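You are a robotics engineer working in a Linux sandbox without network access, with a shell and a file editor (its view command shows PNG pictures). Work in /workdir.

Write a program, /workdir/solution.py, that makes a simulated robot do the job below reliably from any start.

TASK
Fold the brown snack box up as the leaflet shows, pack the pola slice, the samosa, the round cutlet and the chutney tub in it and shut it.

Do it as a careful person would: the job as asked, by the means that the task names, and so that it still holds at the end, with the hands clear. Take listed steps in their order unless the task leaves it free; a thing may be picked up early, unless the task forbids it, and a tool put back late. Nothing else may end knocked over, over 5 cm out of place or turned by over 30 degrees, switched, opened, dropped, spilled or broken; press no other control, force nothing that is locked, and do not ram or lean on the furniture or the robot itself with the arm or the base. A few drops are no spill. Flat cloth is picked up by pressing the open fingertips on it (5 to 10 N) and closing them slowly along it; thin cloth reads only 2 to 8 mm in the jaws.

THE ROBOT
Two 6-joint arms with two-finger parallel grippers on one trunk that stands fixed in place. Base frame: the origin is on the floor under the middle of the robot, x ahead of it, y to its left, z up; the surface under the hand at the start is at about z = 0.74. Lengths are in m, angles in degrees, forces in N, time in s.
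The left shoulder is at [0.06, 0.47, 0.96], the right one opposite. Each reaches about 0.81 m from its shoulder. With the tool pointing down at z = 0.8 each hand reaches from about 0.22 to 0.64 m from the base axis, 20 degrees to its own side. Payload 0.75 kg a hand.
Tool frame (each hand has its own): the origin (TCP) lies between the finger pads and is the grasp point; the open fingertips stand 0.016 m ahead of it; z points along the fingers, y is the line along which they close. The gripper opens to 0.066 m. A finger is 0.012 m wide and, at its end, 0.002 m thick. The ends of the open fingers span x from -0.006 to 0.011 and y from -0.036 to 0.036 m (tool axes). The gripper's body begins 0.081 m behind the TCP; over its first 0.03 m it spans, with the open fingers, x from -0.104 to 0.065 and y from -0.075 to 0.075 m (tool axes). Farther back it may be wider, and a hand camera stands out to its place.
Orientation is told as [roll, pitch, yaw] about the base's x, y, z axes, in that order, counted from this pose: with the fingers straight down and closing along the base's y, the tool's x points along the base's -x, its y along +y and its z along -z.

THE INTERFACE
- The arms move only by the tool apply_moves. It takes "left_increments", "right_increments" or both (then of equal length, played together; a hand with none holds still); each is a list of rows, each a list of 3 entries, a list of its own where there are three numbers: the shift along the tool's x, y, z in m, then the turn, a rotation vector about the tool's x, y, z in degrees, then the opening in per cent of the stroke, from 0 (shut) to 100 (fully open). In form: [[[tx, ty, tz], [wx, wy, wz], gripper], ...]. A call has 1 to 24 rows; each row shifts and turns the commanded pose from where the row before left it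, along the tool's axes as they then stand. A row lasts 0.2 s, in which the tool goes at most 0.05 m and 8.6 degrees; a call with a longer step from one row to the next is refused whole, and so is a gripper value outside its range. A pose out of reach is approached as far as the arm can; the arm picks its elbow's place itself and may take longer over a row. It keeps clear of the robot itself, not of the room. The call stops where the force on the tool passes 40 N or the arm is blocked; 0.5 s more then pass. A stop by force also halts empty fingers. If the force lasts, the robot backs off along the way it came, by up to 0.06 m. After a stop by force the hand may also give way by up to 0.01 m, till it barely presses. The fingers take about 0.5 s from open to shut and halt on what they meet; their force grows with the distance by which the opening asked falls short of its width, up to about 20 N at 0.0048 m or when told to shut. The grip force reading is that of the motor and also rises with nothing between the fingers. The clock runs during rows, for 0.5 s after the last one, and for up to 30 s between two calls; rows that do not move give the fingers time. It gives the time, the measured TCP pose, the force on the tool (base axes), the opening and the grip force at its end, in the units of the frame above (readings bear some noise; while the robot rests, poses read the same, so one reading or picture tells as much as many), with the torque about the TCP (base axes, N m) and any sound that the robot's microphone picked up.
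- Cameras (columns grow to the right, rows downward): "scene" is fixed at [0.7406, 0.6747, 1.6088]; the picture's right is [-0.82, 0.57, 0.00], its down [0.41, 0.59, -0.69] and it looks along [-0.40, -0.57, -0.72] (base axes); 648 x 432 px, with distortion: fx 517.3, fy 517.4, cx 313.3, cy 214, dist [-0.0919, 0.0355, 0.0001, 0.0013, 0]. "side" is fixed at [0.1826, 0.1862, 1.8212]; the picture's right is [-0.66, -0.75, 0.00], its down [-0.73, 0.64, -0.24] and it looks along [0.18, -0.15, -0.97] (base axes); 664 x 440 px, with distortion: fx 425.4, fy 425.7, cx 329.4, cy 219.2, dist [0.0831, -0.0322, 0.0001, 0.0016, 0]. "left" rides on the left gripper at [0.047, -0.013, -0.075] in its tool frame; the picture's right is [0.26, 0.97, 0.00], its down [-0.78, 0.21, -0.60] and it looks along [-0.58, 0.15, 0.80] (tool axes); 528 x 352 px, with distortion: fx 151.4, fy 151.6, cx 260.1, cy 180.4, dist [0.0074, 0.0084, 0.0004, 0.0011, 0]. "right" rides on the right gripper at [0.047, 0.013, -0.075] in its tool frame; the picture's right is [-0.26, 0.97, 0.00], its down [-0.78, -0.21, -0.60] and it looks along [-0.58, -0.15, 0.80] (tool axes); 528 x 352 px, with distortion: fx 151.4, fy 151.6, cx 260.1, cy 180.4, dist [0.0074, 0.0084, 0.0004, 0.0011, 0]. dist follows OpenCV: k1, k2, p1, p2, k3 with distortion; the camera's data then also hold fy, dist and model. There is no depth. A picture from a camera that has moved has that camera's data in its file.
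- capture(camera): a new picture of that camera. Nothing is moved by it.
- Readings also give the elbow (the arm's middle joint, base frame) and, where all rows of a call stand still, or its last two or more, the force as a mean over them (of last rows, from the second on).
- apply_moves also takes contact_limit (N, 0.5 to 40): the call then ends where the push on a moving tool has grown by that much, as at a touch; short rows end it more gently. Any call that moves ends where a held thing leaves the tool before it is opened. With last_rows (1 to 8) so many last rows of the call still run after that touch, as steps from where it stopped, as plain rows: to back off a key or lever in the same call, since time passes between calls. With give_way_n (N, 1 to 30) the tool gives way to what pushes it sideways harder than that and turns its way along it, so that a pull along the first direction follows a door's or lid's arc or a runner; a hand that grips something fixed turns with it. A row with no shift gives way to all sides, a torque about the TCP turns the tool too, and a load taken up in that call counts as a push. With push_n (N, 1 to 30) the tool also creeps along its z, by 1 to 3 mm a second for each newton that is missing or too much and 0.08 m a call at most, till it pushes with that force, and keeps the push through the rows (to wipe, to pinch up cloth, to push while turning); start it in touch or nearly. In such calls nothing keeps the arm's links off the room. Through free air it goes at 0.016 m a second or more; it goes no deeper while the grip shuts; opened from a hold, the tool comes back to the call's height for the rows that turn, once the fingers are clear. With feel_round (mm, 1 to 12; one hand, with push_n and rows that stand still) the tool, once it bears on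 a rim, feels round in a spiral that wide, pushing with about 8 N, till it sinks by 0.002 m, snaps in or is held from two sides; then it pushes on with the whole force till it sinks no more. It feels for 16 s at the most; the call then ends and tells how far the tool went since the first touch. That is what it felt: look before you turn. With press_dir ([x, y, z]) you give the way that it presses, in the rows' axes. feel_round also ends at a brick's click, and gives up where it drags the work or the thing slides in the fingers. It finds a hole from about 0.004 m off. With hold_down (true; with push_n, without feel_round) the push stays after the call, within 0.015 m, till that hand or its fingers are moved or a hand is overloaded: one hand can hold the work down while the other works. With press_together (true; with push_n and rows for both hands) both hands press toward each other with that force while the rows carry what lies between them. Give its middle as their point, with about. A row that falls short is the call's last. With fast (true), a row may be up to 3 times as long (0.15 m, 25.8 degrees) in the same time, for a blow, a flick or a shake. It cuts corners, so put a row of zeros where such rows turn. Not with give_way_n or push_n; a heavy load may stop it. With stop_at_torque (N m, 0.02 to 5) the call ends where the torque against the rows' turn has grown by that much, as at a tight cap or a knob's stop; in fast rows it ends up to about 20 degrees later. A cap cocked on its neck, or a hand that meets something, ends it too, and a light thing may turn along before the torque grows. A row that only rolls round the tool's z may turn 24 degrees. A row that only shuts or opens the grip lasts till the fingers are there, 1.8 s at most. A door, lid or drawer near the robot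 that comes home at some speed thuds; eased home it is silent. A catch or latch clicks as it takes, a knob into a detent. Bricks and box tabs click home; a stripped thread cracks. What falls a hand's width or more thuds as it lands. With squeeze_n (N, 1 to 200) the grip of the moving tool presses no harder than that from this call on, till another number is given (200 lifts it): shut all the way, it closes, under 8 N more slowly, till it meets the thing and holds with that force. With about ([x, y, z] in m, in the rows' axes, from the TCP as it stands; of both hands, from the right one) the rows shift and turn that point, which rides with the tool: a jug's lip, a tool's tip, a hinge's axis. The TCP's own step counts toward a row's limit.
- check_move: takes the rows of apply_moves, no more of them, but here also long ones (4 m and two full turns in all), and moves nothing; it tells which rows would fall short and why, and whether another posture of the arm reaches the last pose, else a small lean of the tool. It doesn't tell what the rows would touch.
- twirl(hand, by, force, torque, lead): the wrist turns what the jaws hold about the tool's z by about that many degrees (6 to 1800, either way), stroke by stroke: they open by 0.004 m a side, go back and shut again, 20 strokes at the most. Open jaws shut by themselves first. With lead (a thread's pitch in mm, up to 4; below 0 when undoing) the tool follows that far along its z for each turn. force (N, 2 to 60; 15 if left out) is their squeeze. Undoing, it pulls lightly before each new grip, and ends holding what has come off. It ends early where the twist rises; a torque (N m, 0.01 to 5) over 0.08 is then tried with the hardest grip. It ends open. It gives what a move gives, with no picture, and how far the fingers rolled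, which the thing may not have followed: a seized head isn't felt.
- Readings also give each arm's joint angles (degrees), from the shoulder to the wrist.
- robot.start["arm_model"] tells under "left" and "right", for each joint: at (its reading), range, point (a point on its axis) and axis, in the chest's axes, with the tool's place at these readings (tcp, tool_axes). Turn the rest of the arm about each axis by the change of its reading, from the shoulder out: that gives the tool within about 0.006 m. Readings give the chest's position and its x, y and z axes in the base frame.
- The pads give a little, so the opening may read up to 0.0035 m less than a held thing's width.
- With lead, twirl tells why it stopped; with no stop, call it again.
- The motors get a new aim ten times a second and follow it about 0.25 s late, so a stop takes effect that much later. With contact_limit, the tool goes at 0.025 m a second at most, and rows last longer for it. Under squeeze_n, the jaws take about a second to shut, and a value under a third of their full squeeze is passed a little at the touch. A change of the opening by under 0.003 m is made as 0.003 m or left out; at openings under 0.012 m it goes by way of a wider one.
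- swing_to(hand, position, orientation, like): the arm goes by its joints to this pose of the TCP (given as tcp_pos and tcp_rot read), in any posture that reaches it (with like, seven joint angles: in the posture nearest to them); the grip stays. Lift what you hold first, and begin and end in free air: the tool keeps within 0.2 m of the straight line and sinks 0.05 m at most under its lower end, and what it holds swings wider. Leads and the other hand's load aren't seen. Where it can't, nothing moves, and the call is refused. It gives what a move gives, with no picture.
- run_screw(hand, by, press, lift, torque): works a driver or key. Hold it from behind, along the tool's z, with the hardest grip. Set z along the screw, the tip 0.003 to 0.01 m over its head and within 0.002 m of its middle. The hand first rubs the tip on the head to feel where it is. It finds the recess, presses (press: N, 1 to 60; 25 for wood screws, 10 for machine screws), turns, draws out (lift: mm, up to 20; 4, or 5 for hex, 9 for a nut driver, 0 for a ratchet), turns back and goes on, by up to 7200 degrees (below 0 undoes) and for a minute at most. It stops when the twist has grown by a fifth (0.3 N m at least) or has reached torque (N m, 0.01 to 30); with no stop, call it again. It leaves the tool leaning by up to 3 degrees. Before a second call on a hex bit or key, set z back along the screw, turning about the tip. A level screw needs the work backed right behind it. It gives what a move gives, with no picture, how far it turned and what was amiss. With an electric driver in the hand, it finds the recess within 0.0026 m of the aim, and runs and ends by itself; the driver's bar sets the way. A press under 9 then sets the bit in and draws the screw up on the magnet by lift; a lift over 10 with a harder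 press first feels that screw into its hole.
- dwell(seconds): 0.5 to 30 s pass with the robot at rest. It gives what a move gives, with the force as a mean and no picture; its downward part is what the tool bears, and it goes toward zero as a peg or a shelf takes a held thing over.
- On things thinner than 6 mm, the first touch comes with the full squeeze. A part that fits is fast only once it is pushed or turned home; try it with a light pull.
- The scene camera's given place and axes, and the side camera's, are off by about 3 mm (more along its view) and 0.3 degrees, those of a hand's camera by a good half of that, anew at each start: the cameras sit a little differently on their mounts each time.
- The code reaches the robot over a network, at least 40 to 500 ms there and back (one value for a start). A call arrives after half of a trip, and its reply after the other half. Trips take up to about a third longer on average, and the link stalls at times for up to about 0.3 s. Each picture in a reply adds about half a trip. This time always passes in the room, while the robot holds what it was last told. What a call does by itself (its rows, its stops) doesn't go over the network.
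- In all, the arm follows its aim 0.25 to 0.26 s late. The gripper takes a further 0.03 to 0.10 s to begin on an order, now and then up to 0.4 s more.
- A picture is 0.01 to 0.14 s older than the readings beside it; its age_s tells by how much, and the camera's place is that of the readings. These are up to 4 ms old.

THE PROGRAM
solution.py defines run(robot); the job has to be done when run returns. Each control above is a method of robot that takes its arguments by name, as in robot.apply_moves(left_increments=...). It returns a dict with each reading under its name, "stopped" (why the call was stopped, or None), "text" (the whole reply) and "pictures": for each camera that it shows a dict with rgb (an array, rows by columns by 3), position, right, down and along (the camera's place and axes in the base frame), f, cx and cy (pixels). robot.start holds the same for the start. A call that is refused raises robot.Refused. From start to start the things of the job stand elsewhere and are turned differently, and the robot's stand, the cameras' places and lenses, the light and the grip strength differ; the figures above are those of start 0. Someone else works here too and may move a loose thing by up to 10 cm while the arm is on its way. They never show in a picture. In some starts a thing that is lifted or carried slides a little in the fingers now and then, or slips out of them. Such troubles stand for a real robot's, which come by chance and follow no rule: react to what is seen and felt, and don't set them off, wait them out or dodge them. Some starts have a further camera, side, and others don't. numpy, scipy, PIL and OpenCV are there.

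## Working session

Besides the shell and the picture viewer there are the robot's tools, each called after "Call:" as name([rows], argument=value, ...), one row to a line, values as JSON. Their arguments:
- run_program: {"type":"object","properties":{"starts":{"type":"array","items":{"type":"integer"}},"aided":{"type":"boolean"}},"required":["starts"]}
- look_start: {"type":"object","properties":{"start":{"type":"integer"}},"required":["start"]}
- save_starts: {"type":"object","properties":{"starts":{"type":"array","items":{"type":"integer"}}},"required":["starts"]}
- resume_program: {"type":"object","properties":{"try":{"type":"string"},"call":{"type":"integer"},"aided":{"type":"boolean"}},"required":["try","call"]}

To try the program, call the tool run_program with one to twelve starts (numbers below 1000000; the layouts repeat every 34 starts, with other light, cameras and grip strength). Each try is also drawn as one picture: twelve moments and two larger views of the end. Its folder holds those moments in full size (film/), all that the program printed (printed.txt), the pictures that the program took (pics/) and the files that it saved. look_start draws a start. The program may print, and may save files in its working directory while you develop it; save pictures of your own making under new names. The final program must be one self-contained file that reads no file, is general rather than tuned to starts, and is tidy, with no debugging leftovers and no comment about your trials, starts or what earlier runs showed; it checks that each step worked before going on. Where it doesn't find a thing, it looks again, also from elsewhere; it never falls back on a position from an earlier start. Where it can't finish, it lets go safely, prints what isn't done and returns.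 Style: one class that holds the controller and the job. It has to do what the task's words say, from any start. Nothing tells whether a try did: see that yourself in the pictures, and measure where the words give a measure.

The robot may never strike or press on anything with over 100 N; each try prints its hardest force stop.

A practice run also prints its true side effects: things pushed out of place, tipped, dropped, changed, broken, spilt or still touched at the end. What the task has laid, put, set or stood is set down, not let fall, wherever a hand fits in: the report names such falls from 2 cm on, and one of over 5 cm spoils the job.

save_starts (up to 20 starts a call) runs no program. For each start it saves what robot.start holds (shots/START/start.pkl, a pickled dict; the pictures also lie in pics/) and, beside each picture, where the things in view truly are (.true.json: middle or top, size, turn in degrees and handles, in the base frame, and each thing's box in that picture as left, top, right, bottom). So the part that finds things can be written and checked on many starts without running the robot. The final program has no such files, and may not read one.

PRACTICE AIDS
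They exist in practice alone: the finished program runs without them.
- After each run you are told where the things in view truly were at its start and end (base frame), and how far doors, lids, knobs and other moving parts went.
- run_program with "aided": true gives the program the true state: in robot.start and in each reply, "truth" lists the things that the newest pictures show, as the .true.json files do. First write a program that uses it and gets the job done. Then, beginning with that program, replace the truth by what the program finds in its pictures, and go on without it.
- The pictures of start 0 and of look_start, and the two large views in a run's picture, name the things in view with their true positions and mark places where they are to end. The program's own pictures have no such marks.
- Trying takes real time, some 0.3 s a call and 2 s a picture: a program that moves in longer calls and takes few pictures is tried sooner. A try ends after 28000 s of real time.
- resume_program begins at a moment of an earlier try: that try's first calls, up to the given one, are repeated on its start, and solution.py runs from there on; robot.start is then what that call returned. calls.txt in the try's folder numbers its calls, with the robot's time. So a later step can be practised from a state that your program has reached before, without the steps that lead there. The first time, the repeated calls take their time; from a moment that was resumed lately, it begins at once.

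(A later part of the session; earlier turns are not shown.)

```bash
cd /workdir; cat src/d_control.py
```

```text
# ---------------------------------------------------------------- the job

OTHER = dict(left='right', right='left')
PARKED = dict(left=np.array([0.3, 0.6, 1.0]), right=np.array([0.3, -0.45, 1.0]))
TOUCH, SQUEEZE = 4, 6    # newtons with which the fingers meet a food and then hold it
CURLED = 113            # how far the tuck is folded as it goes in
LOCKED = dict({name: 89.6 for name in CREASES if 'side' in name or 'front' in name}, top=78.5, inner=100.5)
HALF_ROLLED = [dict(front=wall, top=min(0.6 * fold, 52), inner=max(0.4 * fold, fold - 52))
               for wall in range(20, 70, 4) for fold in range(28, 133, 8)]
ROLLED = [dict(front=wall, top=76, inner=102) for wall in (85, 89)]
LID_FOLDS = [dict(back=back, lid=lid) for back in range(7, 90, 8)
             for lid in np.arange(-2, 183 - back, 2.5) if lid < 110]
SPOTS = [(0.039, 0.041), (0.028, 0.03), (-0.041, 0.041), (0.041, -0.04), (-0.04, -0.04), (-0.05, 0.03), (0.03, -0.05),
         (-0.05, -0.05), (0, 0.045), (0.045, 0), (0, -0.045), (-0.045, 0), (0, 0)]

# For each stage: the least x of the box's middle, how far that must be from the table's edge, the range of its y, how
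# far before it the table must be free, and points of the box with the hand that works there and its longest reach.
STAGES = {
    'blank': (0.35, 0.05, (0.0, 0.24), 0, [('left', 0.0965, 0, 0.55)]),
    'sides': (0.4, 0.105, (0.0, 0.28), 0, [('left', 0.0965, -0.145, 0.575)]),
    'lifting': (0.365, 0.06, (0.0, 0.2), 0.2, [('right', 0, -0.1, 0.56), ('left', 0, 0.04, 0.58)]),
    'front': (0.365, 0.06, (0.0, 0.2), 0.16, [('right', 0, -0.1, 0.555), ('left', 0, 0.04, 0.58)]),
    'lid': (0.387, 0.1, (0.05, 0.2), 0, [('left', 0.11, 0.25, 0.54), ('right', 0, -0.01, 0.66)]),
    'packing': (0.375, 0.06, (0.02, 0.2), 0.125, [('right', 0.04, 0.04, 0.665), ('left', 0, 0.02, 0.6)]),
}


class Failure(Exception):
    """A step that could not be done."""


class BoxPacker:
    """Moves the arms, keeps track of the box and does the job step by step."""

    # Where the errors of each arm and fixed camera stand in the covariance self.doubt, after those of the box.
    PARTS = dict(left=slice(BOX_SIZE, BOX_SIZE + 18), right=slice(BOX_SIZE + 18, BOX_SIZE + 36),
                 scene=slice(BOX_SIZE + 36, BOX_SIZE + 42), side=slice(BOX_SIZE + 42, BOX_SIZE + 48))

    def __init__(self, robot):
        self.robot = robot
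        self.arms = {hand: make_arm(robot.start, hand) for hand in HANDS}
        self.fixed = {name: np.zeros(6) for name in ('scene', 'side') if name in robot.start['pictures']}
        self.doubt = np.diag(np.r_[np.zeros(BOX_SIZE), ARM_DOUBT, ARM_DOUBT, ([0.004] * 3 + [0.005] * 3) * 2] ** 2)
        self.box = self.table_edge = self.room = self.trouble = None
        self.unsure = {}            # crease -> the folds that it may have by now
        self.packed = {}            # food -> its outline in the box's frame
        self.misses = 0             # how often a pose of the present step was out of reach
        self.clicks, self.fallen = 0, False
        self.note(robot.start)
        for arm in self.arms.values():
            arm.aim = arm.q

    # ------------------------------------------------------------ moving

    def note(self, reply):
        """Take over the readings of a reply, and count the clicks heard."""
        self.reading = reply
        self.clicks += sum(line.count('click') for line in reply['text'].splitlines() if line.startswith('heard'))
        for hand, arm in self.arms.items():
            arm.q, _ = inverse(arm, np.array(reply[hand + '_tcp_pos']), from_rpy(reply[hand + '_tcp_rot']),
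                               np.radians(reply[hand + '_joint angles'])[JOINTS])

    def pose(self, hand):
        """Where the tool is."""
        return true_pose(self.arms[hand], self.arms[hand].q)

    def aimed(self, hand):
        """Where the tool was last sent."""
        return true_pose(self.arms[hand], self.arms[hand].aim)

    def sync(self, hand):
        """Make the robot's commanded pose known again; the hand must be in free air."""
        arm = self.arms[hand]
        p, R, _, _ = forward(arm, arm.q - give(arm, arm.q, np.zeros(6)))
        angles = Rotation.from_matrix(R @ DOWN).as_euler('xyz', degrees=True)
        self.note(self.robot.swing_to(hand=hand, position=p.tolist(), orientation=angles.tolist(),
                                      like=self.reading[hand + '_joint angles']))
        arm.command, arm.aim, arm.heading, arm.trim, arm.load = (p, R), arm.q, np.zeros(6), np.zeros(6), np.zeros(6)
        arm.adrift = False

    def rows_to(self, hand, q, opening, load):
        """Rows that bring the joints to q, with their friction and their give made up for."""
        arm = self.arms[hand]
        arm.heading = np.clip(arm.heading + (q - arm.aim) / np.radians(0.06), -1, 1)
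        arm.aim, arm.opening, arm.load = q, opening, load
        p, R, _, _ = forward(arm, q - give(arm, q, load) + LAG * arm.heading + arm.trim)
        here, facing = arm.command
        twist = rotvec(facing.T @ R)
        count = int(max(np.linalg.norm(p - here) / 0.048, np.degrees(np.linalg.norm(twist)) / 8.4)) + 1
        arm.command = p, R
        return [[((facing @ spin(twist * i / count)).T @ (p - here) / count).tolist(),
                 np.degrees(twist / count).tolist(), float(np.clip(100 * opening / STROKE, 0, 100))]
                for i in range(count)]

    def play(self, hand, rows, **options):
        """Send rows to the robot; a stop is a failure."""
        for first in range(0, len(rows), 24):
            self.note(self.robot.apply_moves(**{hand + '_increments': rows[first:first + 24]}, **options))
            if self.reading['stopped'] or 'out of reach' in self.reading['text']:
                self.drop_commands()
                raise Failure(f'the {hand} arm was stopped')

    def drop_commands(self):
        """After a stop the robot goes on from where the tools are."""
        for hand, arm in self.arms.items():
            arm.command, arm.adrift, arm.opening = forward(arm, arm.q)[:2], True, self.reading[hand + '_opening']
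            arm.aim, arm.heading, arm.trim, arm.load = arm.q, np.zeros(6), np.zeros(6), np.zeros(6)

    def path_rows(self, hand, stops, speed=0.15, rate=35):
        """Rows along straight lines through stops: dicts of p, R, opening and load, each kept if left out."""
        arm, rows = self.arms[hand], []
        before = dict(vars(arm))
        for stop in stops:
            (here, facing), load = self.aimed(hand), arm.load
            p, R = stop.get('p', here), stop.get('R', facing)
            twist = rotvec(R @ facing.T)
            count = int(max(np.linalg.norm(p - here) / speed, np.degrees(np.linalg.norm(twist)) / rate) / 0.2) + 1
            count = max(count, stop.get('rows', 1))
            for t in np.arange(1, count + 1) / count:
                q, miss = joints_for(arm, here + t * (p - here), spin(t * twist) @ facing, arm.aim)
                if miss > 0.004:
                    vars(arm).update(before)
                    raise Failure(f'the {hand} arm cannot reach {np.round(p, 3)}')
                rows += self.rows_to(hand, q, stop.get('opening', arm.opening),
                                     load + t * (stop.get('load', load) - load))
        return rows

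    def follow(self, hand, stops, speed=0.15, rate=35, **options):
        self.play(hand, self.path_rows(hand, stops, speed, rate), **options)

    def keep_on(self, hand, stop, via=(), speed=0.05, **options):
        """Go to a stop in touch with the card, also if that slips in the jaws, which ends the effort of both hands."""
        other = OTHER[hand]
        before = {each: dict(zip('pR', self.aimed(each)), load=arm.load, opening=arm.opening, rows=1 if via else 2)
                  for each, arm in self.arms.items()}
        for tries_left in range(7, -1, -1):
            try:
                if self.arms[hand].adrift:
                    if before[other]['load'].any():
                        self.sync(other)
                        self.follow(other, [before[other]])
                    self.sync(hand)
                    via = via and [dict(load=before[hand]['load'], rows=2)]
                return self.follow(hand, [*via, {**before[hand], **stop}], speed, **options)
            except Failure:
                if not (tries_left and 'left the tool' in str(self.reading['stopped'])):
                    raise

    def headroom(self, p, least):
        """The height at which a tool over p is clear of the card and of all else that lies on the table."""
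        if self.box is None:
            return TABLE + least
        card = card_points(self.box)
        off = np.maximum(np.linalg.norm(card[:, :2] - p[:2], axis=1) - 0.08, 0)
        return max(TABLE + least, (card[:, 2] - off).max() + 0.033)

    def above(self, hand, p, R, least):
        """The point over p that has headroom, drawn toward the shoulder as far as the reach demands."""
        arm = self.arms[hand]
        high = np.r_[p[:2], max(p[2], self.headroom(p, least))]
        for _ in range(12):
            if high[0] < 0.3 or posture(arm, high, R, 12) is not None:
                break
            high = high + 0.005 * unit((arm.points[1] - high) * [1, 1, 0])
        return high

    def travel(self, hand, p, R, opening=None, least=0.085, level=False):
        """Go to a pose by the joints, over the top of everything; level keeps a load flat."""
        arm = self.arms[hand]
        goal = posture(arm, self.above(hand, p, R, least), R, 8)
        if goal is None:
            raise Failure(f'the {hand} arm cannot reach {np.round(p, 3)}')
        if not self.arms[OTHER[hand]].load.any() and abs(p[1]) < 0.4:
            self.park(OTHER[hand])
        here, facing = self.aimed(hand)
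        rows = self.path_rows(hand, [dict(p=self.above(hand, here, facing, least), load=np.zeros(6))])
        if arm.adrift:
            self.play(hand, rows)
            self.sync(hand)
            rows = []
        start, arm.trim = arm.aim, np.zeros(6)
        count = int(np.degrees(abs(goal - start) / [4.5, 5, 6, 7, 7, 8]).max()) + 1
        for t in np.arange(1, count + 1) / count:
            q = start + t * (goal - start)
            point, axes = true_pose(arm, q)
            point[2] = max(point[2], self.headroom(point, least))
            upright = spin(np.cross(axes @ unit(facing[2] + t * (R[2] - facing[2])), Z)) @ axes
            for wish in [upright] * level + [axes]:
                raised, miss = joints_for(arm, point, wish, q)
                if miss < 0.01:
                    q = raised
                    break
            rows += self.rows_to(hand, q, arm.opening if opening is None else opening, np.zeros(6))
        self.play(hand, rows)
        if np.linalg.norm(self.aimed(hand)[0] - p) > 0.001:
            self.follow(hand, [dict(p=p, R=R)])

    def park(self, hand):
        """Take a hand out of the other one's way and out of the cameras' sight of the box."""
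        if np.linalg.norm(self.pose(hand)[0] - PARKED[hand]) > 0.03:
            self.travel(hand, PARKED[hand], DOWN, STROKE, 0.12)

    def settle(self, hand, within=0.0012, tries=4):
        """In free air, work off what the joints still miss of their aim."""
        arm = self.arms[hand]
        for _ in range(tries):
            miss = arm.aim - arm.q
            if np.linalg.norm(self.pose(hand)[0] - self.aimed(hand)[0]) < within and abs(miss).max() < 0.008:
                break
            off = abs(miss) > np.radians(0.06)
            onward = off & (miss * arm.heading > 0)
            arm.trim = arm.trim + miss * np.where(onward, 1, 0.3 * off)
            arm.heading = np.where(off & ~onward, np.sign(miss), arm.heading)
            self.play(hand, self.rows_to(hand, arm.aim, arm.opening, arm.load))

    def give_in(self, hand):
        """In touch, accept the tool's place as it is, so that only the load asked for acts on it."""
        arm = self.arms[hand]
        off = np.r_[self.pose(hand)[0] - self.aimed(hand)[0], 0, 0, 0]
        arm.trim = arm.trim + np.linalg.solve(forward(arm, arm.q)[2], off)

    def style(self, hand, poses, leans=(0, 10, -10, 20, -20, 30, -30)):
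        """The way round and the lean in which the arm goes most easily through poses(flip, lean), or None."""
        arm, costs = self.arms[hand], {}
        for lean in leans:
            if costs and abs(lean) > min(costs.values()):
                break
            for flip in (1, -1):
                path = poses(flip, lean)
                joints = track(arm, path)
                if joints is not None:
                    q = np.degrees(joints)
                    low = min((pose['p'] + HAND @ pose['R'].T)[:, 2].min() for pose in path) - TABLE
                    costs[flip, lean] = (abs(lean) + 2 * max(0, 35 - q[:, 2].min())
                                         + 2 * max(0, 22 - abs(q[:, 4]).min()) + 500 * max(0, 0.04 - low)
                                         + 0.03 * abs(q[0, 5] - np.degrees(arm.aim[5])) + 0.02 * abs(q[:, 5]).max())
        return min(costs, key=costs.get, default=None)

    def let_go(self, hand, opening, rise=0.03):
        """Ease the grip, stop pressing, open the jaws and draw back along the fingers."""
        eased = min(opening, max(self.reading[hand + '_opening'] + 0.005, 0.012))
        p, R = self.aimed(hand)
        self.follow(hand, [dict(opening=eased, rows=3), dict(load=np.zeros(6)), dict(p=p - 0.004 * R[:, 2]),
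                           dict(opening=opening, rows=2), dict(p=p - rise * R[:, 2])], speed=0.08, squeeze_n=200)

    def withdraw(self):
        """Let go of whatever the hands hold or press, and park them."""
        for hand in HANDS:
            for _ in range(3):
                try:
                    if np.linalg.norm(self.pose(hand)[0] - PARKED[hand]) > 0.03:
                        self.let_go(hand, min(STROKE, self.reading[hand + '_opening'] + 0.012), 0.025)
                        self.arms[hand].laden = False
                        self.park(hand)
                    break
                except (Failure, self.robot.Refused):
                    self.drop_commands()

    # ------------------------------------------------------------ looking

    def picture(self, camera):
        return self.robot.capture(camera=camera)['pictures'][camera]

    def view(self, camera, picture=None):
        """A picture from where its camera is believed to be, and how that place follows from the errors."""
        picture = picture or self.picture(camera)
        follows = np.zeros((6, len(self.doubt)))
        if camera in self.fixed:
            view = make_view(picture)
            follows[:, self.PARTS[camera]] = np.eye(6)
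            return dict(moved_view(view, view['position'], self.fixed[camera]), follows=follows)
        arm = self.arms[camera]
        view = make_view(picture, arm.mount, self.reading[camera + '_opening'], arm.laden)
        q, _ = inverse(arm, *view['tool'], arm.q)
        p, R = true_pose(arm, q)
        lever = R @ (arm.mount[0] + arm.error[12:15])
        stand, mount = np.eye(6), np.kron(np.eye(2), R)
        stand[:3, 3:], mount[:3, 3:] = -cross_matrix(p - arm.points[1]), cross_matrix(lever) @ R
        follows[:, self.PARTS[camera]] = np.hstack([forward(arm, q + arm.error[:6])[2], stand, mount])
        return dict(view, position=p + lever, axes=arm.mount[1] @ (R @ spin(arm.error[15:])).T, tool=(p, R),
                    follows=follows)

    def fit(self, views, box, shift, twist, reaches, unsure=()):
        """One fit of the box, from a guess that may be off by shift (m) and twist (degrees)."""
        worked = {name for folds in self.unsure.values() for name in folds[0]}
        creases = [(4 if name in worked else 1.2) * (abs(box[name]) > 0.5 and name not in unsure) for name in CREASES]
        loose = np.r_[shift, shift, 0, 0, 0, np.radians([twist] + creases), np.zeros(len(self.doubt) - BOX_SIZE)]
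        doubt = self.doubt + np.diag(loose ** 2)
        follows = np.vstack([np.eye(BOX_SIZE, len(doubt))] + [view['follows'] for view in views])
        jitter = np.concatenate([[1e-6] * BOX_SIZE] + [[0.0002] * 3 + [0.0003] * 3 if view['tool'] is None
                                                       else [0.0007] * 3 + [0.003] * 3 for view in views])
        prior = follows @ doubt @ follows.T + np.diag(jitter ** 2)
        state, posterior, share = fit_box(box, views, prior, reaches, unsure)
        gain = np.linalg.solve(prior, follows @ doubt).T
        change = gain @ state
        seen = [moved_view(view, pivot(view), motion) for view, motion in zip(views, state[BOX_SIZE:].reshape(-1, 6))]
        return SimpleNamespace(box=moved_box(box, change), change=change, views=seen, share=share,
                               doubt=doubt - gain @ (prior - posterior) @ gain.T)

    def accept(self, fit):
        """Take over what a fit says of the box, the arms and the cameras."""
        self.box, self.doubt = fit.box, (fit.doubt + fit.doubt.T) / 2
        self.doubt[6:BOX_SIZE] = self.doubt[:, 6:BOX_SIZE] = 0
        for hand, arm in self.arms.items():
            arm.error = arm.error + fit.change[self.PARTS[hand]]
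        for name in self.fixed:
            self.fixed[name] = self.fixed[name] + fit.change[self.PARTS[name]]

    def look(self, *cameras, lost=False, **pictures):
        """Find the box anew and measure the creases that have been worked on; returns how far it had moved."""
        views, before = [self.view(camera, pictures.get(camera)) for camera in cameras], self.box
        fit = self.fit(views, before, 0.006, 2, (16, 12, 8, 5, 3, 3), self.unsure)
        if lost or fit.share < 0.6:
            views += [self.view(camera) for camera in self.fixed if camera not in cameras]
            guesses = [before] + [search_box(some, before, before['p'] - 0.15, before['p'] + 0.15,
                                             yaw_of(before['R']) + np.arange(-40, 41, 4))
                                  for some in (views, views[-len(self.fixed):])]
            fit = max((self.fit(views, guess, 0.012, 4, (20, 16, 12, 8, 5, 3, 3), self.unsure) for guess in guesses),
                      key=lambda fit: fit.share)
        self.check(fit)
        share = fit.share
        if self.unsure:
            box = dict(fit.box)
            for name in sorted(self.unsure, key=CREASES.index):
                box.update(max(self.unsure[name], key=lambda folds: fold_score(fit.views, dict(box, **folds), name)))
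            fit = self.fit(views, box, 0.004, 1.5, (5, 3, 3))
        if max(share, fit.share) < 0.45:
            raise Failure('the box is not to be made out')
        self.accept(fit)
        self.unsure = {}
        return np.linalg.norm(self.box['p'] - before['p']) + 0.1 * np.linalg.norm(rotvec(self.box['R'] @ before['R'].T))

    def may_be(self, name, low, high, step=3):
        """Have the next look measure a crease between these angles."""
        self.unsure[name] = [{name: angle} for angle in np.arange(low, high + 1, step)]

    def approach(self, hand, pose, opening=STROKE):
        """Hover at a pose and look from there; what was planned holds only if the box is still about where it was."""
        self.travel(hand, pose['p'], pose['R'], opening)
        if self.look(hand) > 0.025:
            raise Failure('the box has moved')

    def view_from(self, hand, point, height, yaw=0, roll=0):
        """Go over a point to look at it, with the tool leaning and drawn toward the shoulder as far as it must."""
        outward = unit((point - self.arms[hand].points[1]) * [1, 1, 0])
        heading = turn(outward, roll) @ turn(Z, np.degrees(np.arctan2(outward[1], outward[0])) + yaw) @ DOWN
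        for lean, short in [(lean, 0) for lean in (0, 10, 20, 30)] + [(35, 0.02 * n) for n in range(12)]:
            R = turn(np.cross(outward, Z), lean) @ heading
            p = point - short * outward - height * R[:, 2]
            p[2] = max(p[2], self.headroom(p, 0.085))
            if posture(self.arms[hand], p, R, 25) is not None:
                break
        self.travel(hand, p, R, STROKE)

    def at(self, *point):
        """A point of the box's frame (m, z from the table) in the base frame."""
        return self.box['p'] + self.box['R'] @ (np.array(point) - CARD / 2 * Z)

    # ------------------------------------------------------------ the work place

    def survey(self):
        """Find the blank, learn from it how the arms truly stand, and map the table."""
        for hand in HANDS:
            self.sync(hand)
            self.park(hand)
        views = [self.view(camera) for camera in self.fixed]
        self.find_blank(views)
        for hand, middle in (('right', -0.13), ('left', 0.02)):
            for height, yaw, roll in ((0.16, 0, 0), (0.12, -65, 15), (0.12, 60, -15), (0.1, -25, -5)):
                self.view_from(hand, self.at(0, middle, 0), height, yaw, roll)
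                picture, doubt = self.picture(hand), self.doubt
                self.accept(self.fit([self.view(hand, picture)], self.box, 0, 0, (25, 25, 25, 16, 16, 12, 8, 5, 3)))
                self.doubt = doubt
                fit = self.fit([self.view(hand, picture)], self.box, 0, 0, (8, 5, 3, 3))
                self.check(fit)
                if fit.share < 0.4:
                    raise Failure('the blank is not to be made out')
                self.accept(fit)
                views += fit.views
        for yaw in (-50, 50):
            self.view_from('left', np.array([0.4, 0.5, TABLE]), 0.2, yaw)
            views.append(self.view('left'))
        self.table_edge, self.room = map_table(views, self.box)

    def find_blank(self, views):
        """Search the table for the flat blank, if need be also from a hand above it."""
        for _ in range(2):
            guess = search_box(views, flat_box(0, 0, 0), (0.2, -0.3), (0.75, 0.5), range(-180, 180, 4))
            fit = self.fit(views, guess, 0.01, 3, (8, 8, 5, 3, 3))
            self.check(fit)
            if fit.share > 0.5:
                return self.accept(fit)
            self.view_from('left', np.array([0.4, 0.15, TABLE]), 0.28)
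            views = [self.view(camera) for camera in ('left', *self.fixed)]
        raise Failure('the blank is not to be seen')

    def place_box(self, stage, exactly=False):
        """Slide the box, unless it already lies well, to where the hands reach the points of a stage of the work.

        Each miss in the present step widens the margins that are kept from the limits of reach."""
        nearest, support, span, free, reaches = STAGES[stage]
        outline = np.r_[(card_points(self.box)[::4] - self.box['p']) @ self.box['R'],
                        [(-0.02, -free, 0), (0.02, -free, 0)]]
        flat = max(self.box['near side'], self.box['far side']) < 60
        strictness, margin = 4 if exactly or self.misses else 1, 0.005 * self.misses
        slack, askew = (0.045 if flat else 0.015) / strictness, 7 / np.sqrt(strictness)

        def cost(places, yaw):
            points, R = places[:, None] + outline @ turn(Z, yaw).T, turn(Z, yaw)[:2, :2]
            overhang = np.minimum(points[..., 2] - TABLE, 0.02) * (points[..., 1] < places[:, 1:2])
            crowded = (0.008 if self.misses else 0.02) - self.room(points) - overhang
            terms = [10 * crowded.max(1), 3 * (nearest + margin - places[:, 0]),
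                     5 * (self.table_edge + support - places[:, 0]), span[0] - places[:, 1], places[:, 1] - span[1]]
            for hand, x, y, most in reaches:
                reach = np.linalg.norm(places[:, :2] + R @ [x, y] - self.arms[hand].points[1, :2], axis=1)
                terms.append((reach + margin - most) * (4 if self.misses else 1))
            return np.maximum(terms, 0).sum(0)

        for _ in range(4):
            here, yaw = self.box['p'], yaw_of(self.box['R'])
            places = np.array([(x, y, here[2]) for x in np.arange(0.3, 0.56, 0.005)
                               for y in np.arange(-0.06, 0.36, 0.005)])
            costs = cost(places, yaw * flat)
            snug = np.max([cost(places + step, yaw * flat) for step in (0.01 * X, -0.01 * X, 0.012 * Y, -0.012 * Y)], 0)
            best = np.argmin(costs + 0.3 * snug + 0.01 * np.linalg.norm(places - here, axis=1))
            if (flat or abs(yaw) < askew) and cost(here[None], yaw)[0] < costs[best] + slack:
                return
            self.trace('left', f'place {stage} {I(places[best][:2] * 1000)} {costs[best]:.3f} now {cost(here[None], yaw)[0]:.3f}')
            self.lift_off('left')
            (self.drag_blank if flat else self.shift_box)(places[best])

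    def drag_blank(self, place):
        """Wipe the flat blank toward a place with the fingertips, which it follows by a little over half."""
        def pose(share, flip, lean, up=0.0, force=0.0):
            point = self.at(0, y, CARD + up) + (share / 0.6 - 1 / 3) * shift
            tool = jaws_across(crease_frame(self.box, 'back'), 0, flip, lean)
            return pressing(tip_at(point, tool), point, -force * Z)

        shift = (place - self.box['p']) * min(1, 0.11 / np.linalg.norm(place - self.box['p']))
        for y in (0.03, 0.12, 0.22):
            style = self.style('left', lambda *style: [pose(0, *style, 0.07), pose(0, *style), pose(1, *style)],
                               (0, 15, -15))
            if style:
                break
        else:
            raise Failure('the blank is out of reach')
        self.approach('left', pose(0, *style, 0.07))
        self.follow('left', [pose(0, *style, 0.008)], speed=0.08)
        self.follow('left', [pose(0, *style), dict(pose(0, *style, force=11), rows=3), pose(1, *style, force=11)],
                    speed=0.05)
        self.lift_off('left')
        self.box['p'] = self.box['p'] + shift
        self.look('left', lost=True)

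    def shift_box(self, place):
        """Take a standing wall by its faces and slide the box to another place, square to the table."""
        def grip(share, flip, lean, height=0.022):
            box = dict(self.box, p=self.box['p'] + share * (place - self.box['p']),
                       R=turn(Z, (1 - share) * yaw_of(self.box['R'])))
            crease = crease_frame(box, name, along)
            out = -0.003 if name == 'front' else 0.008 / np.tan(np.radians(box[name]))
            return tip_at(in_plane(crease, out, height), jaws_across(crease, 0, flip, lean))

        for hand, name, along in (('left', 'near side', 0), ('left', 'far side', 0), ('left', 'far side', -0.06),
                                  ('left', 'near side', 0.06), ('right', 'front', 0), ('right', 'near side', -0.05)):
            style = self.box[name] >= 60 and self.style(hand, lambda *style: [
                grip(0, *style, 0.07), grip(0, *style), grip(0.5, *style), grip(1, *style), grip(1, *style, 0.07)],
                (0, 10, -10, 20, -20))
            if style:
                break
        else:
            raise Failure('no wall of the box is within reach')
        self.approach(hand, grip(0, *style, 0.07), 0.05)
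        self.follow(hand, [grip(0, *style, 0.055), grip(0, *style), dict(opening=0, rows=4)], speed=0.08, squeeze_n=12)
        self.trace(hand, f'grip {name} {along} {style}')
        if self.reading[hand + '_opening'] > 0.001:
            self.follow(hand, [grip(share, *style) for share in (0.25, 0.5, 0.75, 1)] + [dict(rows=2)],
                        speed=0.08, rate=15)
            self.box.update(p=place, R=np.eye(3))
        self.let_go(hand, 0.04, 0.05)
        self.look(hand)
```

```bash
cd /workdir; cat lab.py; cat fresh.sh; cat sum.sh; cat show.sh; cat res.sh; cat planstats.py; grep -n "FOODS" -A22 src/b_vision.py | sed -n 1,140p
```

```text
import os,sys,pickle,glob,time,traceback
exec(compile(''.join(open(f).read() for f in sorted(glob.glob('/workdir/src/[a-y]_*.py'))),'ALL','exec'))
np.set_printoptions(precision=4,suppress=True,linewidth=220)
TN={'front':'front wall','top':'wall top','inner':'inner wall','back':'back wall','lid':'lid','tuck':'lid flap','near side':'left side','far side':'right side','near front ear':'left front ear','far front ear':'right front ear','near back ear':'left back ear','far back ear':'right back ear','near wing':'left lid wing','far wing':'right lid wing'}
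def I(v): return ','.join(str(int(round(x))) for x in v)
def short(k): return ''.join(w[0] for w in k.split()) if ' ' in k else k
def draw(view,box,scale=1):
    im=cv2.resize(view['rgb'].clip(0,255).astype('u1')[...,::-1],None,fx=scale,fy=scale,interpolation=cv2.INTER_CUBIC)
    r=visible_rims(view,panel_frames(box))
    if len(r['index']):
        off,cl=find_edges(view,r,3)
        for p,b,o,c in zip(r['pixel'],r['bare'],off,cl):
            col=((0,255,0) if b else (255,255,0)) if c>.3 and abs(o)<1.6 else (0,0,255)
            cv2.circle(im,tuple(np.round(((p+.5)*scale-.5)*16).astype(int)),int(14*scale**.5),col,-1,cv2.LINE_AA,4)
    cs,_=cv2.findContours(cv2.resize(view['hidden'],None,fx=scale,fy=scale).astype('u1'),0,2); cv2.drawContours(im,cs,-1,(255,0,255),1)
    return im
class Spy:
    def __init__(s,robot):
        s.r=robot; s.start=robot.start; s.Refused=robot.Refused; s.T={}; s.n=0; s.up(robot.start); s.pics=[]
    def up(s,r):
        for t in r.get('truth') or []: s.T[t['name'].replace('brown snack box','').strip()]=t
    def __getattr__(s,k):
        def f(**kw):
            r=getattr(s.r,k)(**kw); s.up(r); s.n+=1
            if k=='capture': s.pics.append((kw['camera'],r['pictures'][kw['camera']]))
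            if r.get('stopped') or 'out of reach' in r['text']: print('   !!',s.n,k,str(r.get('stopped'))[:(260 if 'held' in str(r.get('stopped')) else 90)],[l[20:260] for l in r['text'].split('\n') if 'reach' in l])
            snd=[l for l in r['text'].split('\n') if 'heard' in l]
            if snd: print('   ~~',s.n,snd)
            return r
        return f
class Lab(BoxPacker):
    def __init__(s,robot,run=None,n=0):
        sys.stdout=open('out.txt','w',buffering=1); s.spy=s.robot=Spy(robot); s.k=0; s.done=0; s.last={}; s.t0=time.time()
        if run: s.load(run,n)
        else: super().__init__(s.spy)
    def tbox(s,box=None):
        T=s.spy.T; b=dict(box or s.box or flat_box(0,0,0))
        if '' in T: b['p']=np.array(T['']['centre'][:2]+[.7415]); b['R']=turn(Z,T['']['yaw'])
        for k,n in TN.items():
            if n in T: b[k]=T[n]['now']
        return b
    def ang(s):
        T=s.spy.T
        if '' not in T: return ''
        b=T['']; now={short(k):T[n]['now'] for k,n in TN.items() if n in T}; now['T']=np.array(b['centre'][:2]+[b['yaw']/1e3])*1e3; now['tilt']=b['tilt']
        ch=[k for k in now if np.max(abs(now[k]-s.last.get(k,0)))>.9]; s.last.update({k:now[k] for k in ch})
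        return ' '.join(f"{k}={I(np.atleast_1d(now[k]))}" for k in ch)
    def trace(s,h,tag=''):
        if s.box is None: return print(tag)
        r=s.reading; p,R=s.pose(h); a,A=s.aimed(h); Rb=s.box['R']
        print(f"{s.spy.n:3d} {tag} {h[0]}",I(Rb.T@(p-s.at(0,0,0))*1e3),'e',I(Rb.T@(p-a)*1e3),'F',I(Rb.T@r[h+'_wrist_force']),'o',round(r[h+'_opening']*1e3,1),s.ang())
        if 'TROUBLE' in tag and 'stopped' not in tag: print('   ',' < '.join(f.name for f in traceback.extract_tb(sys.exc_info()[2])[::-1][:4]))
    show=trace
    def check(s,fit):
        if fit.share<.6: print(f'   weak {fit.share:.2f} views {len(fit.views)}'); [cv2.imwrite(f'weak{s.spy.n:04d}_{i}.jpg',draw(v,fit.box,1.5)) for i,v in enumerate(fit.views)]
    def accept(s,fit):
        old=s.box or fit.box; super().accept(fit); b=s.box; t=s.tbox()
        if s.room is None or not hasattr(s,'bias'): s.bias=b['p']-t['p']
        bad=(np.linalg.norm((b['p']-t['p']-s.bias)[:2])>.0045 or any(abs(b[k]-t[k])>6 for k in s.unsure) or fit.share<.55) and '' in s.spy.T
        print(f"{s.spy.n:3d} {'BADFIT' if bad else 'FIT'} {fit.share:.2f} d",I((b['p']-t['p']-s.bias)[:2]*1e3),round(yaw_of(b['R'])-yaw_of(t['R']),1),' '.join(f"{short(k)}={b[k]:.0f}/{t[k]:.0f}"+'!'*int(abs(b[k]-t[k])>5) for k in CREASES if k in s.unsure or (abs(b[k]-t[k])>9 and '' in s.spy.T) or abs(b[k]-old[k])>4))
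        for i,v in enumerate(fit.views): cv2.imwrite(f'fit{s.spy.n:04d}_{i}.jpg',draw(v,b,1.5))
    def look(s,*c,**k):
        st=s.state(); s.spy.pics=[]
        try: return super().look(*c,**k)
        finally: pickle.dump((st,{k:v for k,v in s.reading.items() if k!='pictures'},c,s.spy.pics,s.tbox()),open(f'look{s.spy.n:04d}.pkl','wb'))
    def state(s):
        d={k:v for k,v in s.__dict__.items() if k not in('robot','spy','reading','room','t0')}
        if s.room is not None: d['room_']=[c.cell_contents for c in s.room.__closure__]
        return pickle.dumps(dict(d,TT=s.spy.T))
    def setstate(s,b):
        s.fallen=False; s.__dict__.update(pickle.loads(b)); s.room=None
        if hasattr(s,'room_'):
            low,room,step=s.room_; s.room=lambda points: sample(room,(points[...,:2]-low)/step)
    def dump(s):
        open(f'state{s.spy.n}.pkl','wb').write(s.state()); print('dump',s.spy.n,'step',s.done,f'real {time.time()-s.t0:.0f}s')
    def load(s,run,n):
        s.setstate(open(glob.glob(f'/workdir/runs/{run}*/state{n}.pkl')[0],'rb').read()); s.spy.T=s.TT; s.spy.up(s.spy.start); c=s.clicks; s.note(s.spy.start); s.clicks=c; s.spy.n=n
    def go(s,upto=99,tries=3):
        steps=s.steps()
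        while s.done<min(upto,len(steps)):
            print('==',steps[s.done][0])
            if not s.attempt(steps[s.done][1],tries): print('GAVE UP'); break
            s.done+=1; s.dump()
        if s.done==len(steps): s.withdraw(); print('DONE')
def which(robot):
    t=robot.start['time']; best=[]
    for f in sorted(glob.glob('/workdir/runs/*/state*.pkl'))[::-1]:
        d,n=f.split('/')[-2],int(f.split('state')[-1][:-4])
        try: l=[x for x in open(f'/workdir/runs/{d}/calls.txt') if x.startswith(f'{n} ')]
        except OSError: continue
        if l: best.append((abs(float(l[0].split()[1])-t),d,n))
    e,d,n=min(best,key=lambda b:b[0]); assert e<.8,(e,d,n,t)
    return d,n
#!/bin/bash
cat > /workdir/solution.py <<EOT
import sys; sys.path.insert(0,'/workdir')
from lab import *
def run(robot):
    Lab(robot).go($1,${2:-3})
EOT
#!/bin/bash
# usage: sum.sh RUN
for r in runs/$1_*; do echo "## $r $(grep -c FIT $r/out.txt) fits, $(grep -c BADFIT $r/out.txt) bad, $(grep -c weak $r/out.txt) weak, $(grep -c '!!' $r/out.txt) stops; $(grep dump $r/out.txt | tail -1) $(grep -E 'GAVE|DONE' $r/out.txt)"; grep -E "TROUBLE|Error|^ +[a-z_<>]+ <" $r/out.txt | sed 's/Failure//; s/) l .*/)/' | cut -c1-110 | head -12; grep "home" $r/out.txt | tail -1 | sed 's/.* o / home o /' | cut -c1-60; done
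#!/bin/bash
awk -v a=$2 -v b=$3 '($1+0>=a && $1+0<=b) || (($1=="!!"||$1=="~~") && $2>=a && $2<=b)' runs/$1/out.txt | sed 's/apply_moves stopped in//; s/the commanded.*//' | cut -c1-${4:-115}
#!/bin/bash
# usage: res.sh upto tries  -> solution.py resumes from a dump
cat > /workdir/solution.py <<EOT
import sys; sys.path.insert(0,'/workdir')
from lab import *
def run(robot):
    s=Lab(robot,*which(robot)); s.go($1,${2:-3})
EOT
from lab import *
import json,lab,multiprocessing as mp
def one(n):
    s=Lab.__new__(Lab); s.setstate(open('runs/148_start2047/state651.pkl','rb').read())
    s.box=dict(s.box,p=np.array([.385,.035,s.box['p'][2]]),R=np.eye(3))
    T={}
    for f in glob.glob(f'shots/{n}/pics/*.true.json'):
        T.update({t['name']:t for t in json.load(open(f))['things']})
    out=[]
    for name in list(FOODS)[:int(sys.argv[1])]:
        t=T[name]; yaw=t['yaw']+180 if name=='pola slice' else t['yaw']+180*(name=='samosa')
        p=np.r_[t['centre'][:2],BOARD]-turn(Z,yaw)@[0.0115*(name=='pola slice'),0,0]
        t0=time.time()
        try:
            pick,place,w=s.plan_carry(name,SimpleNamespace(p=p,yaw=yaw))[:3]
            R=pick['R']; a=turn(Z,yaw)[:,0]; side=np.cross(R[:,1],Z); 
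            tilt=np.degrees(np.arcsin(R[2,1])); lean=np.degrees(np.arcsin(R[:,2]@unit(side)))*np.sign(side@a)
            out.append(f"{name[:4]} {I(p[:2]*1e3)} yaw {yaw:.0f} w {w*1e3:.0f} toapex {lean:.0f} tilt {tilt:.0f} flip {0 if R[:,0]@a<0 else 180} {time.time()-t0:.0f}s")
            s.packed[name]=s.in_box(place['p'][:2]+_ring(.024))
        except Failure as e: out.append(str(e))
    return f'{n}: '+' | '.join(out)
_ring=lab._ring
with mp.Pool(2) as P:
    for l in P.imap(one,range(34)): print(l)
332:FOODS = {
333-    'pola slice': _food('yellow', 22, 360, np.r_[_ring(1.5, 3, -70, 140, (47, 0)), _ring(78, 5, 162.5, 35, (51, 0))],
334-                        [(way, 9, 0, 34) for way in (90, 98, 82)]),
335-    'samosa': _food('yellow', 19, 120,
336-                    np.concatenate([_ring(6, 5, a - 60, 120, _ring(21.5, 3)[a // 120]) for a in (0, 120, 240)]),
337-                    [(a, *_ring(5.3, 3)[a // 120], 45) for a in (0, 120, 240)]),
338-    'round cutlet': _food('red', 19, 1, _ring(24.5), [(a, 0, 0, 50) for a in range(0, 180, 15)]),
339-    'chutney tub': _food('green', 23, 1, _ring(23.5), [(a, 0, 0, 47) for a in range(0, 180, 15)]),
340-}
341-BOARD = TABLE + 0.01
342-
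343-
344-def food_colour(view, food):
345-    """How much each pixel looks like this food, from 0 to 1; pale glare counts where it adjoins the full colour."""
346-    def likeness(glare):
347-        ramps = dict(yellow=[(yellow + glare - 0.1) / 0.1, (red + 0.3) / 0.06, (view['tan'] - 0.02) / 0.08],
348-                     red=[(red - 0.04) / 0.07, (0.3 - yellow) / 0.08],
349-                     green=[(-0.33 - red) / 0.1, (yellow + 0.08) / 0.1])[food.colour]
350-        return np.prod(np.clip(ramps, 0, 1), 0).astype('f') * (view['hidden'] == 0)
351-
352-    red, yellow, light = against_wood(view)
353-    full, pale = likeness(0), likeness(0.5 * np.maximum(light - 0.35, 0))
354-    _, parts = cv2.connectedComponents((pale > 0.5).astype('u1'), connectivity=4)
--
360:    food = FOODS[name]
361-    points = np.concatenate([p[:2] + share * (food_outline(name, p, yaw) - p[:2]) for share in (0.2, 0.5, 0.8)])
362-    pixels = project(view, np.c_[points, np.full(len(points), p[2] + 0.9 * food.height)])[0][None]
363-    return sample(food_colour(view, food), pixels).mean()
364-
365-
366-def match_food(view, food, low, high, floor, step):
367-    """The best match of a food's outline between two corners: its score, place and turn."""
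368-    half = int(0.07 / step)
369-    low, high = np.array(low[:2]) - half * step, np.array(high[:2]) + (half + 1) * step
370-    colour = sample(food_colour(view, food), ground_pixels(view, low, high, floor + 0.9 * food.height, step))
371-
372-    def best(food, colour):
373-        found = []
374-        for yaw in range(0, food.period, 3 if step < 0.002 else 8):
375-            corners = (food.outline @ turn(Z, yaw)[:2, :2].T / step + half) * 16
376-            inside = cv2.fillConvexPoly(np.zeros((2 * half + 1,) * 2, 'u1'), corners.astype(np.int32), 1, shift=4)
377-            ring = (inside == 0) & (cv2.distanceTransform(1 - inside, cv2.DIST_L2, 5) < 0.016 / step)
378-            scores = cv2.matchTemplate(colour, ((inside - 0.6 * ring) / inside.sum()).astype('f'), cv2.TM_CCORR)
379-            found.append(cv2.minMaxLoc(scores)[1::2] + (yaw,))
380-        return max(found)
381-
382-    for _ in range(3):
--
385:        if all(best(rival, around)[0] < score for rival in FOODS.values()
386-               if rival.colour == food.colour and rival is not food):
387-            return SimpleNamespace(score=score, p=np.r_[low + (np.array([column, row]) + half) * step, floor], yaw=yaw)
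388-        cv2.circle(colour, (column + half, row + half), int(0.04 / step), 0, -1)
389-    return SimpleNamespace(score=0.0, p=np.r_[low, floor], yaw=0)
390-
391-
392-def food_outline(name, p, yaw):
393-    """The outline of a food that lies at this place and turn."""
394:    return p[:2] + FOODS[name].outline @ turn(Z, yaw)[:2, :2].T
395-
396-
397-def gap(outline, points):
398-    """The least distance of points from an outline, negative inside it."""
399-    return min((-cv2.pointPolygonTest(outline.astype('f') * 1000, tuple(point[:2] * 1000), True) / 1000
400-                for point in points), default=1.0)
401-
402-
```

```bash
cd /workdir; ./fresh.sh 13 7; cat src/c_arm.py | sed -n 60,114p; grep -n "def hand_gap" -A22 src/a_geom.py; sed -n 318,335p src/b_vision.py
```

```text
    q, miss = inverse(arm, arm.points[1] + lean.T @ (p - arm.points[1] - arm.error[6:9]), lean.T @ R, q + arm.error[:6])
    return q - arm.error[:6], miss


def allowed(arm, q, p, R, bend):
    """Whether the joints are in range, elbow and wrist are bent, and the hand is clear of stand and table."""
    margin = np.degrees(np.minimum(q - arm.limits[:, 0], arm.limits[:, 1] - q))
    hand = p + HAND @ R.T
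    return (margin.min() > 5 and np.degrees(q[2]) > bend and abs(q[3]) < 2 and np.degrees(q[4]) > 9
            and hand[:, 2].min() > TABLE + 0.02 and not ((hand[:, 0] < PLATFORM[0]) & (hand[:, 2] < PLATFORM[1])).any())


def posture(arm, p, R, bend=22):
    """Joint readings for a pose with the elbow up, or None where it is out of reach or meets the robot."""
    wrist = p - 0.2 * R[:, 2] - arm.points[1]
    seed = np.array([arm.axes[0, 2] * np.arctan2(wrist[1], wrist[0]), 0.5, 1.2, 0, 1.5, 0])
    _, facing, J, _ = forward(arm, seed)
    seed[5] = np.arctan2(np.cross(facing[:, 1], R[:, 1]) @ J[3:, 5], facing[:, 1] @ R[:, 1])
    q, miss = joints_for(arm, p, R, seed)
    return q if miss < 0.001 and allowed(arm, q, p, R, bend) else None


def track(arm, poses, bend=22):
    """Joint readings along straight lines through poses, or None where the arm cannot follow them."""
    joints = [posture(arm, poses[0]['p'], poses[0]['R'], bend)]
    if joints[0] is None:
        return None
    for first, second in zip(poses, poses[1:]):
        shift, twist = second['p'] - first['p'], rotvec(second['R'] @ first['R'].T)
        count = int(max(np.linalg.norm(shift) / 0.05, np.linalg.norm(twist) / 0.16)) + 1
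        for t in np.arange(1, count + 1) / count:
            p, R = first['p'] + t * shift, spin(t * twist) @ first['R']
            q, miss = joints_for(arm, p, R, joints[-1])
            if miss > 0.001 or abs(q - joints[-1]).max() > 0.7 or not allowed(arm, q, p, R, bend):
                return None
            joints.append(q)
    return np.array(joints)


def give(arm, q, load):
    """How far the joints yield to their own weight and to a force and torque that the tool exerts."""
    _, R, J, points = forward(arm, q)
    centres = np.array([(points[1] + points[2]) / 2, (points[2] + points[3]) / 2, points[4],
                        points[4] + R @ [-0.02, 0, 0.11]])
    weights = np.outer([0.45, 0.4, 0.25, 0.42], -9.8 * Z)
    sag = [np.cross(centres[first:] - points[j], weights[first:]).sum(0) @ J[3:, j]
           for j, first in enumerate((0, 0, 1, 2, 3, 3))]
    return (sag - J.T @ load) / STIFFNESS


def cross_matrix(v):
    """The matrix that takes the cross product of v with a vector."""
    return np.cross(np.eye(3), v)


190:def hand_gap(pose, opening, points):
191-    """About how far the nearest of these points is from the fingers and the gripper's body."""
192-    local = (points - pose['p']) @ pose['R']
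193-    folded = np.c_[local[:, 0], abs(local[:, 1]) - opening / 2, local[:, 2]]
194-    return min((where @ faces[:, :3].T + faces[:, 3]).max(1).min()
195-               for where, faces in ((folded, FINGER_FACES), (local, HAND_FACES)))
196-
197-
198-def crease_frame(box, name, along=0.0):
199-    """A point on a crease, the ways out from it, along it and up from its parent, and its flap's length and angle."""
200-    panel = PANELS[name]
201-    R, t = panel_frames(box)[panel['parent']]
202-    return SimpleNamespace(hinge=t + R @ (panel['crease'] + along * panel['axis']), out=R @ panel['out'],
203-                           axis=R @ panel['axis'], up=R[:, 2], angle=box[name],
204-                           length=((panel['outline'] - panel['crease']) @ panel['out']).max())
205-
206-
207-def in_plane(crease, out, up, angle=0.0):
208-    """A point across a crease, turned about it with the flap."""
209-    return crease.hinge + turn(crease.axis, angle) @ (out * crease.out + up * crease.up)
210-
211-
212-def jaws_across(crease, tilt, flip, lean):


def _ring(radius, count=24, start=0, span=360, centre=(0, 0)):
    """Points on a circle or an arc."""
    angles = np.radians(start + np.linspace(0, span, count, endpoint=span < 360))
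    return np.c_[np.cos(angles), np.sin(angles)] * radius + centre


def _food(colour, height, period, outline, grips):
    """A thing to pack: outline in mm, the turn after which it repeats, grips as (jaw direction, x, y, width)."""
    return SimpleNamespace(colour=colour, height=height / 1000, period=period, outline=np.array(outline) / 1000,
                           grips=[(way, np.array([x, y, 0]) / 1000, width / 1000) for way, x, y, width in grips])


FOODS = {
    'pola slice': _food('yellow', 22, 360, np.r_[_ring(1.5, 3, -70, 140, (47, 0)), _ring(78, 5, 162.5, 35, (51, 0))],
                        [(way, 9, 0, 34) for way in (90, 98, 82)]),
    'samosa': _food('yellow', 19, 120,
```

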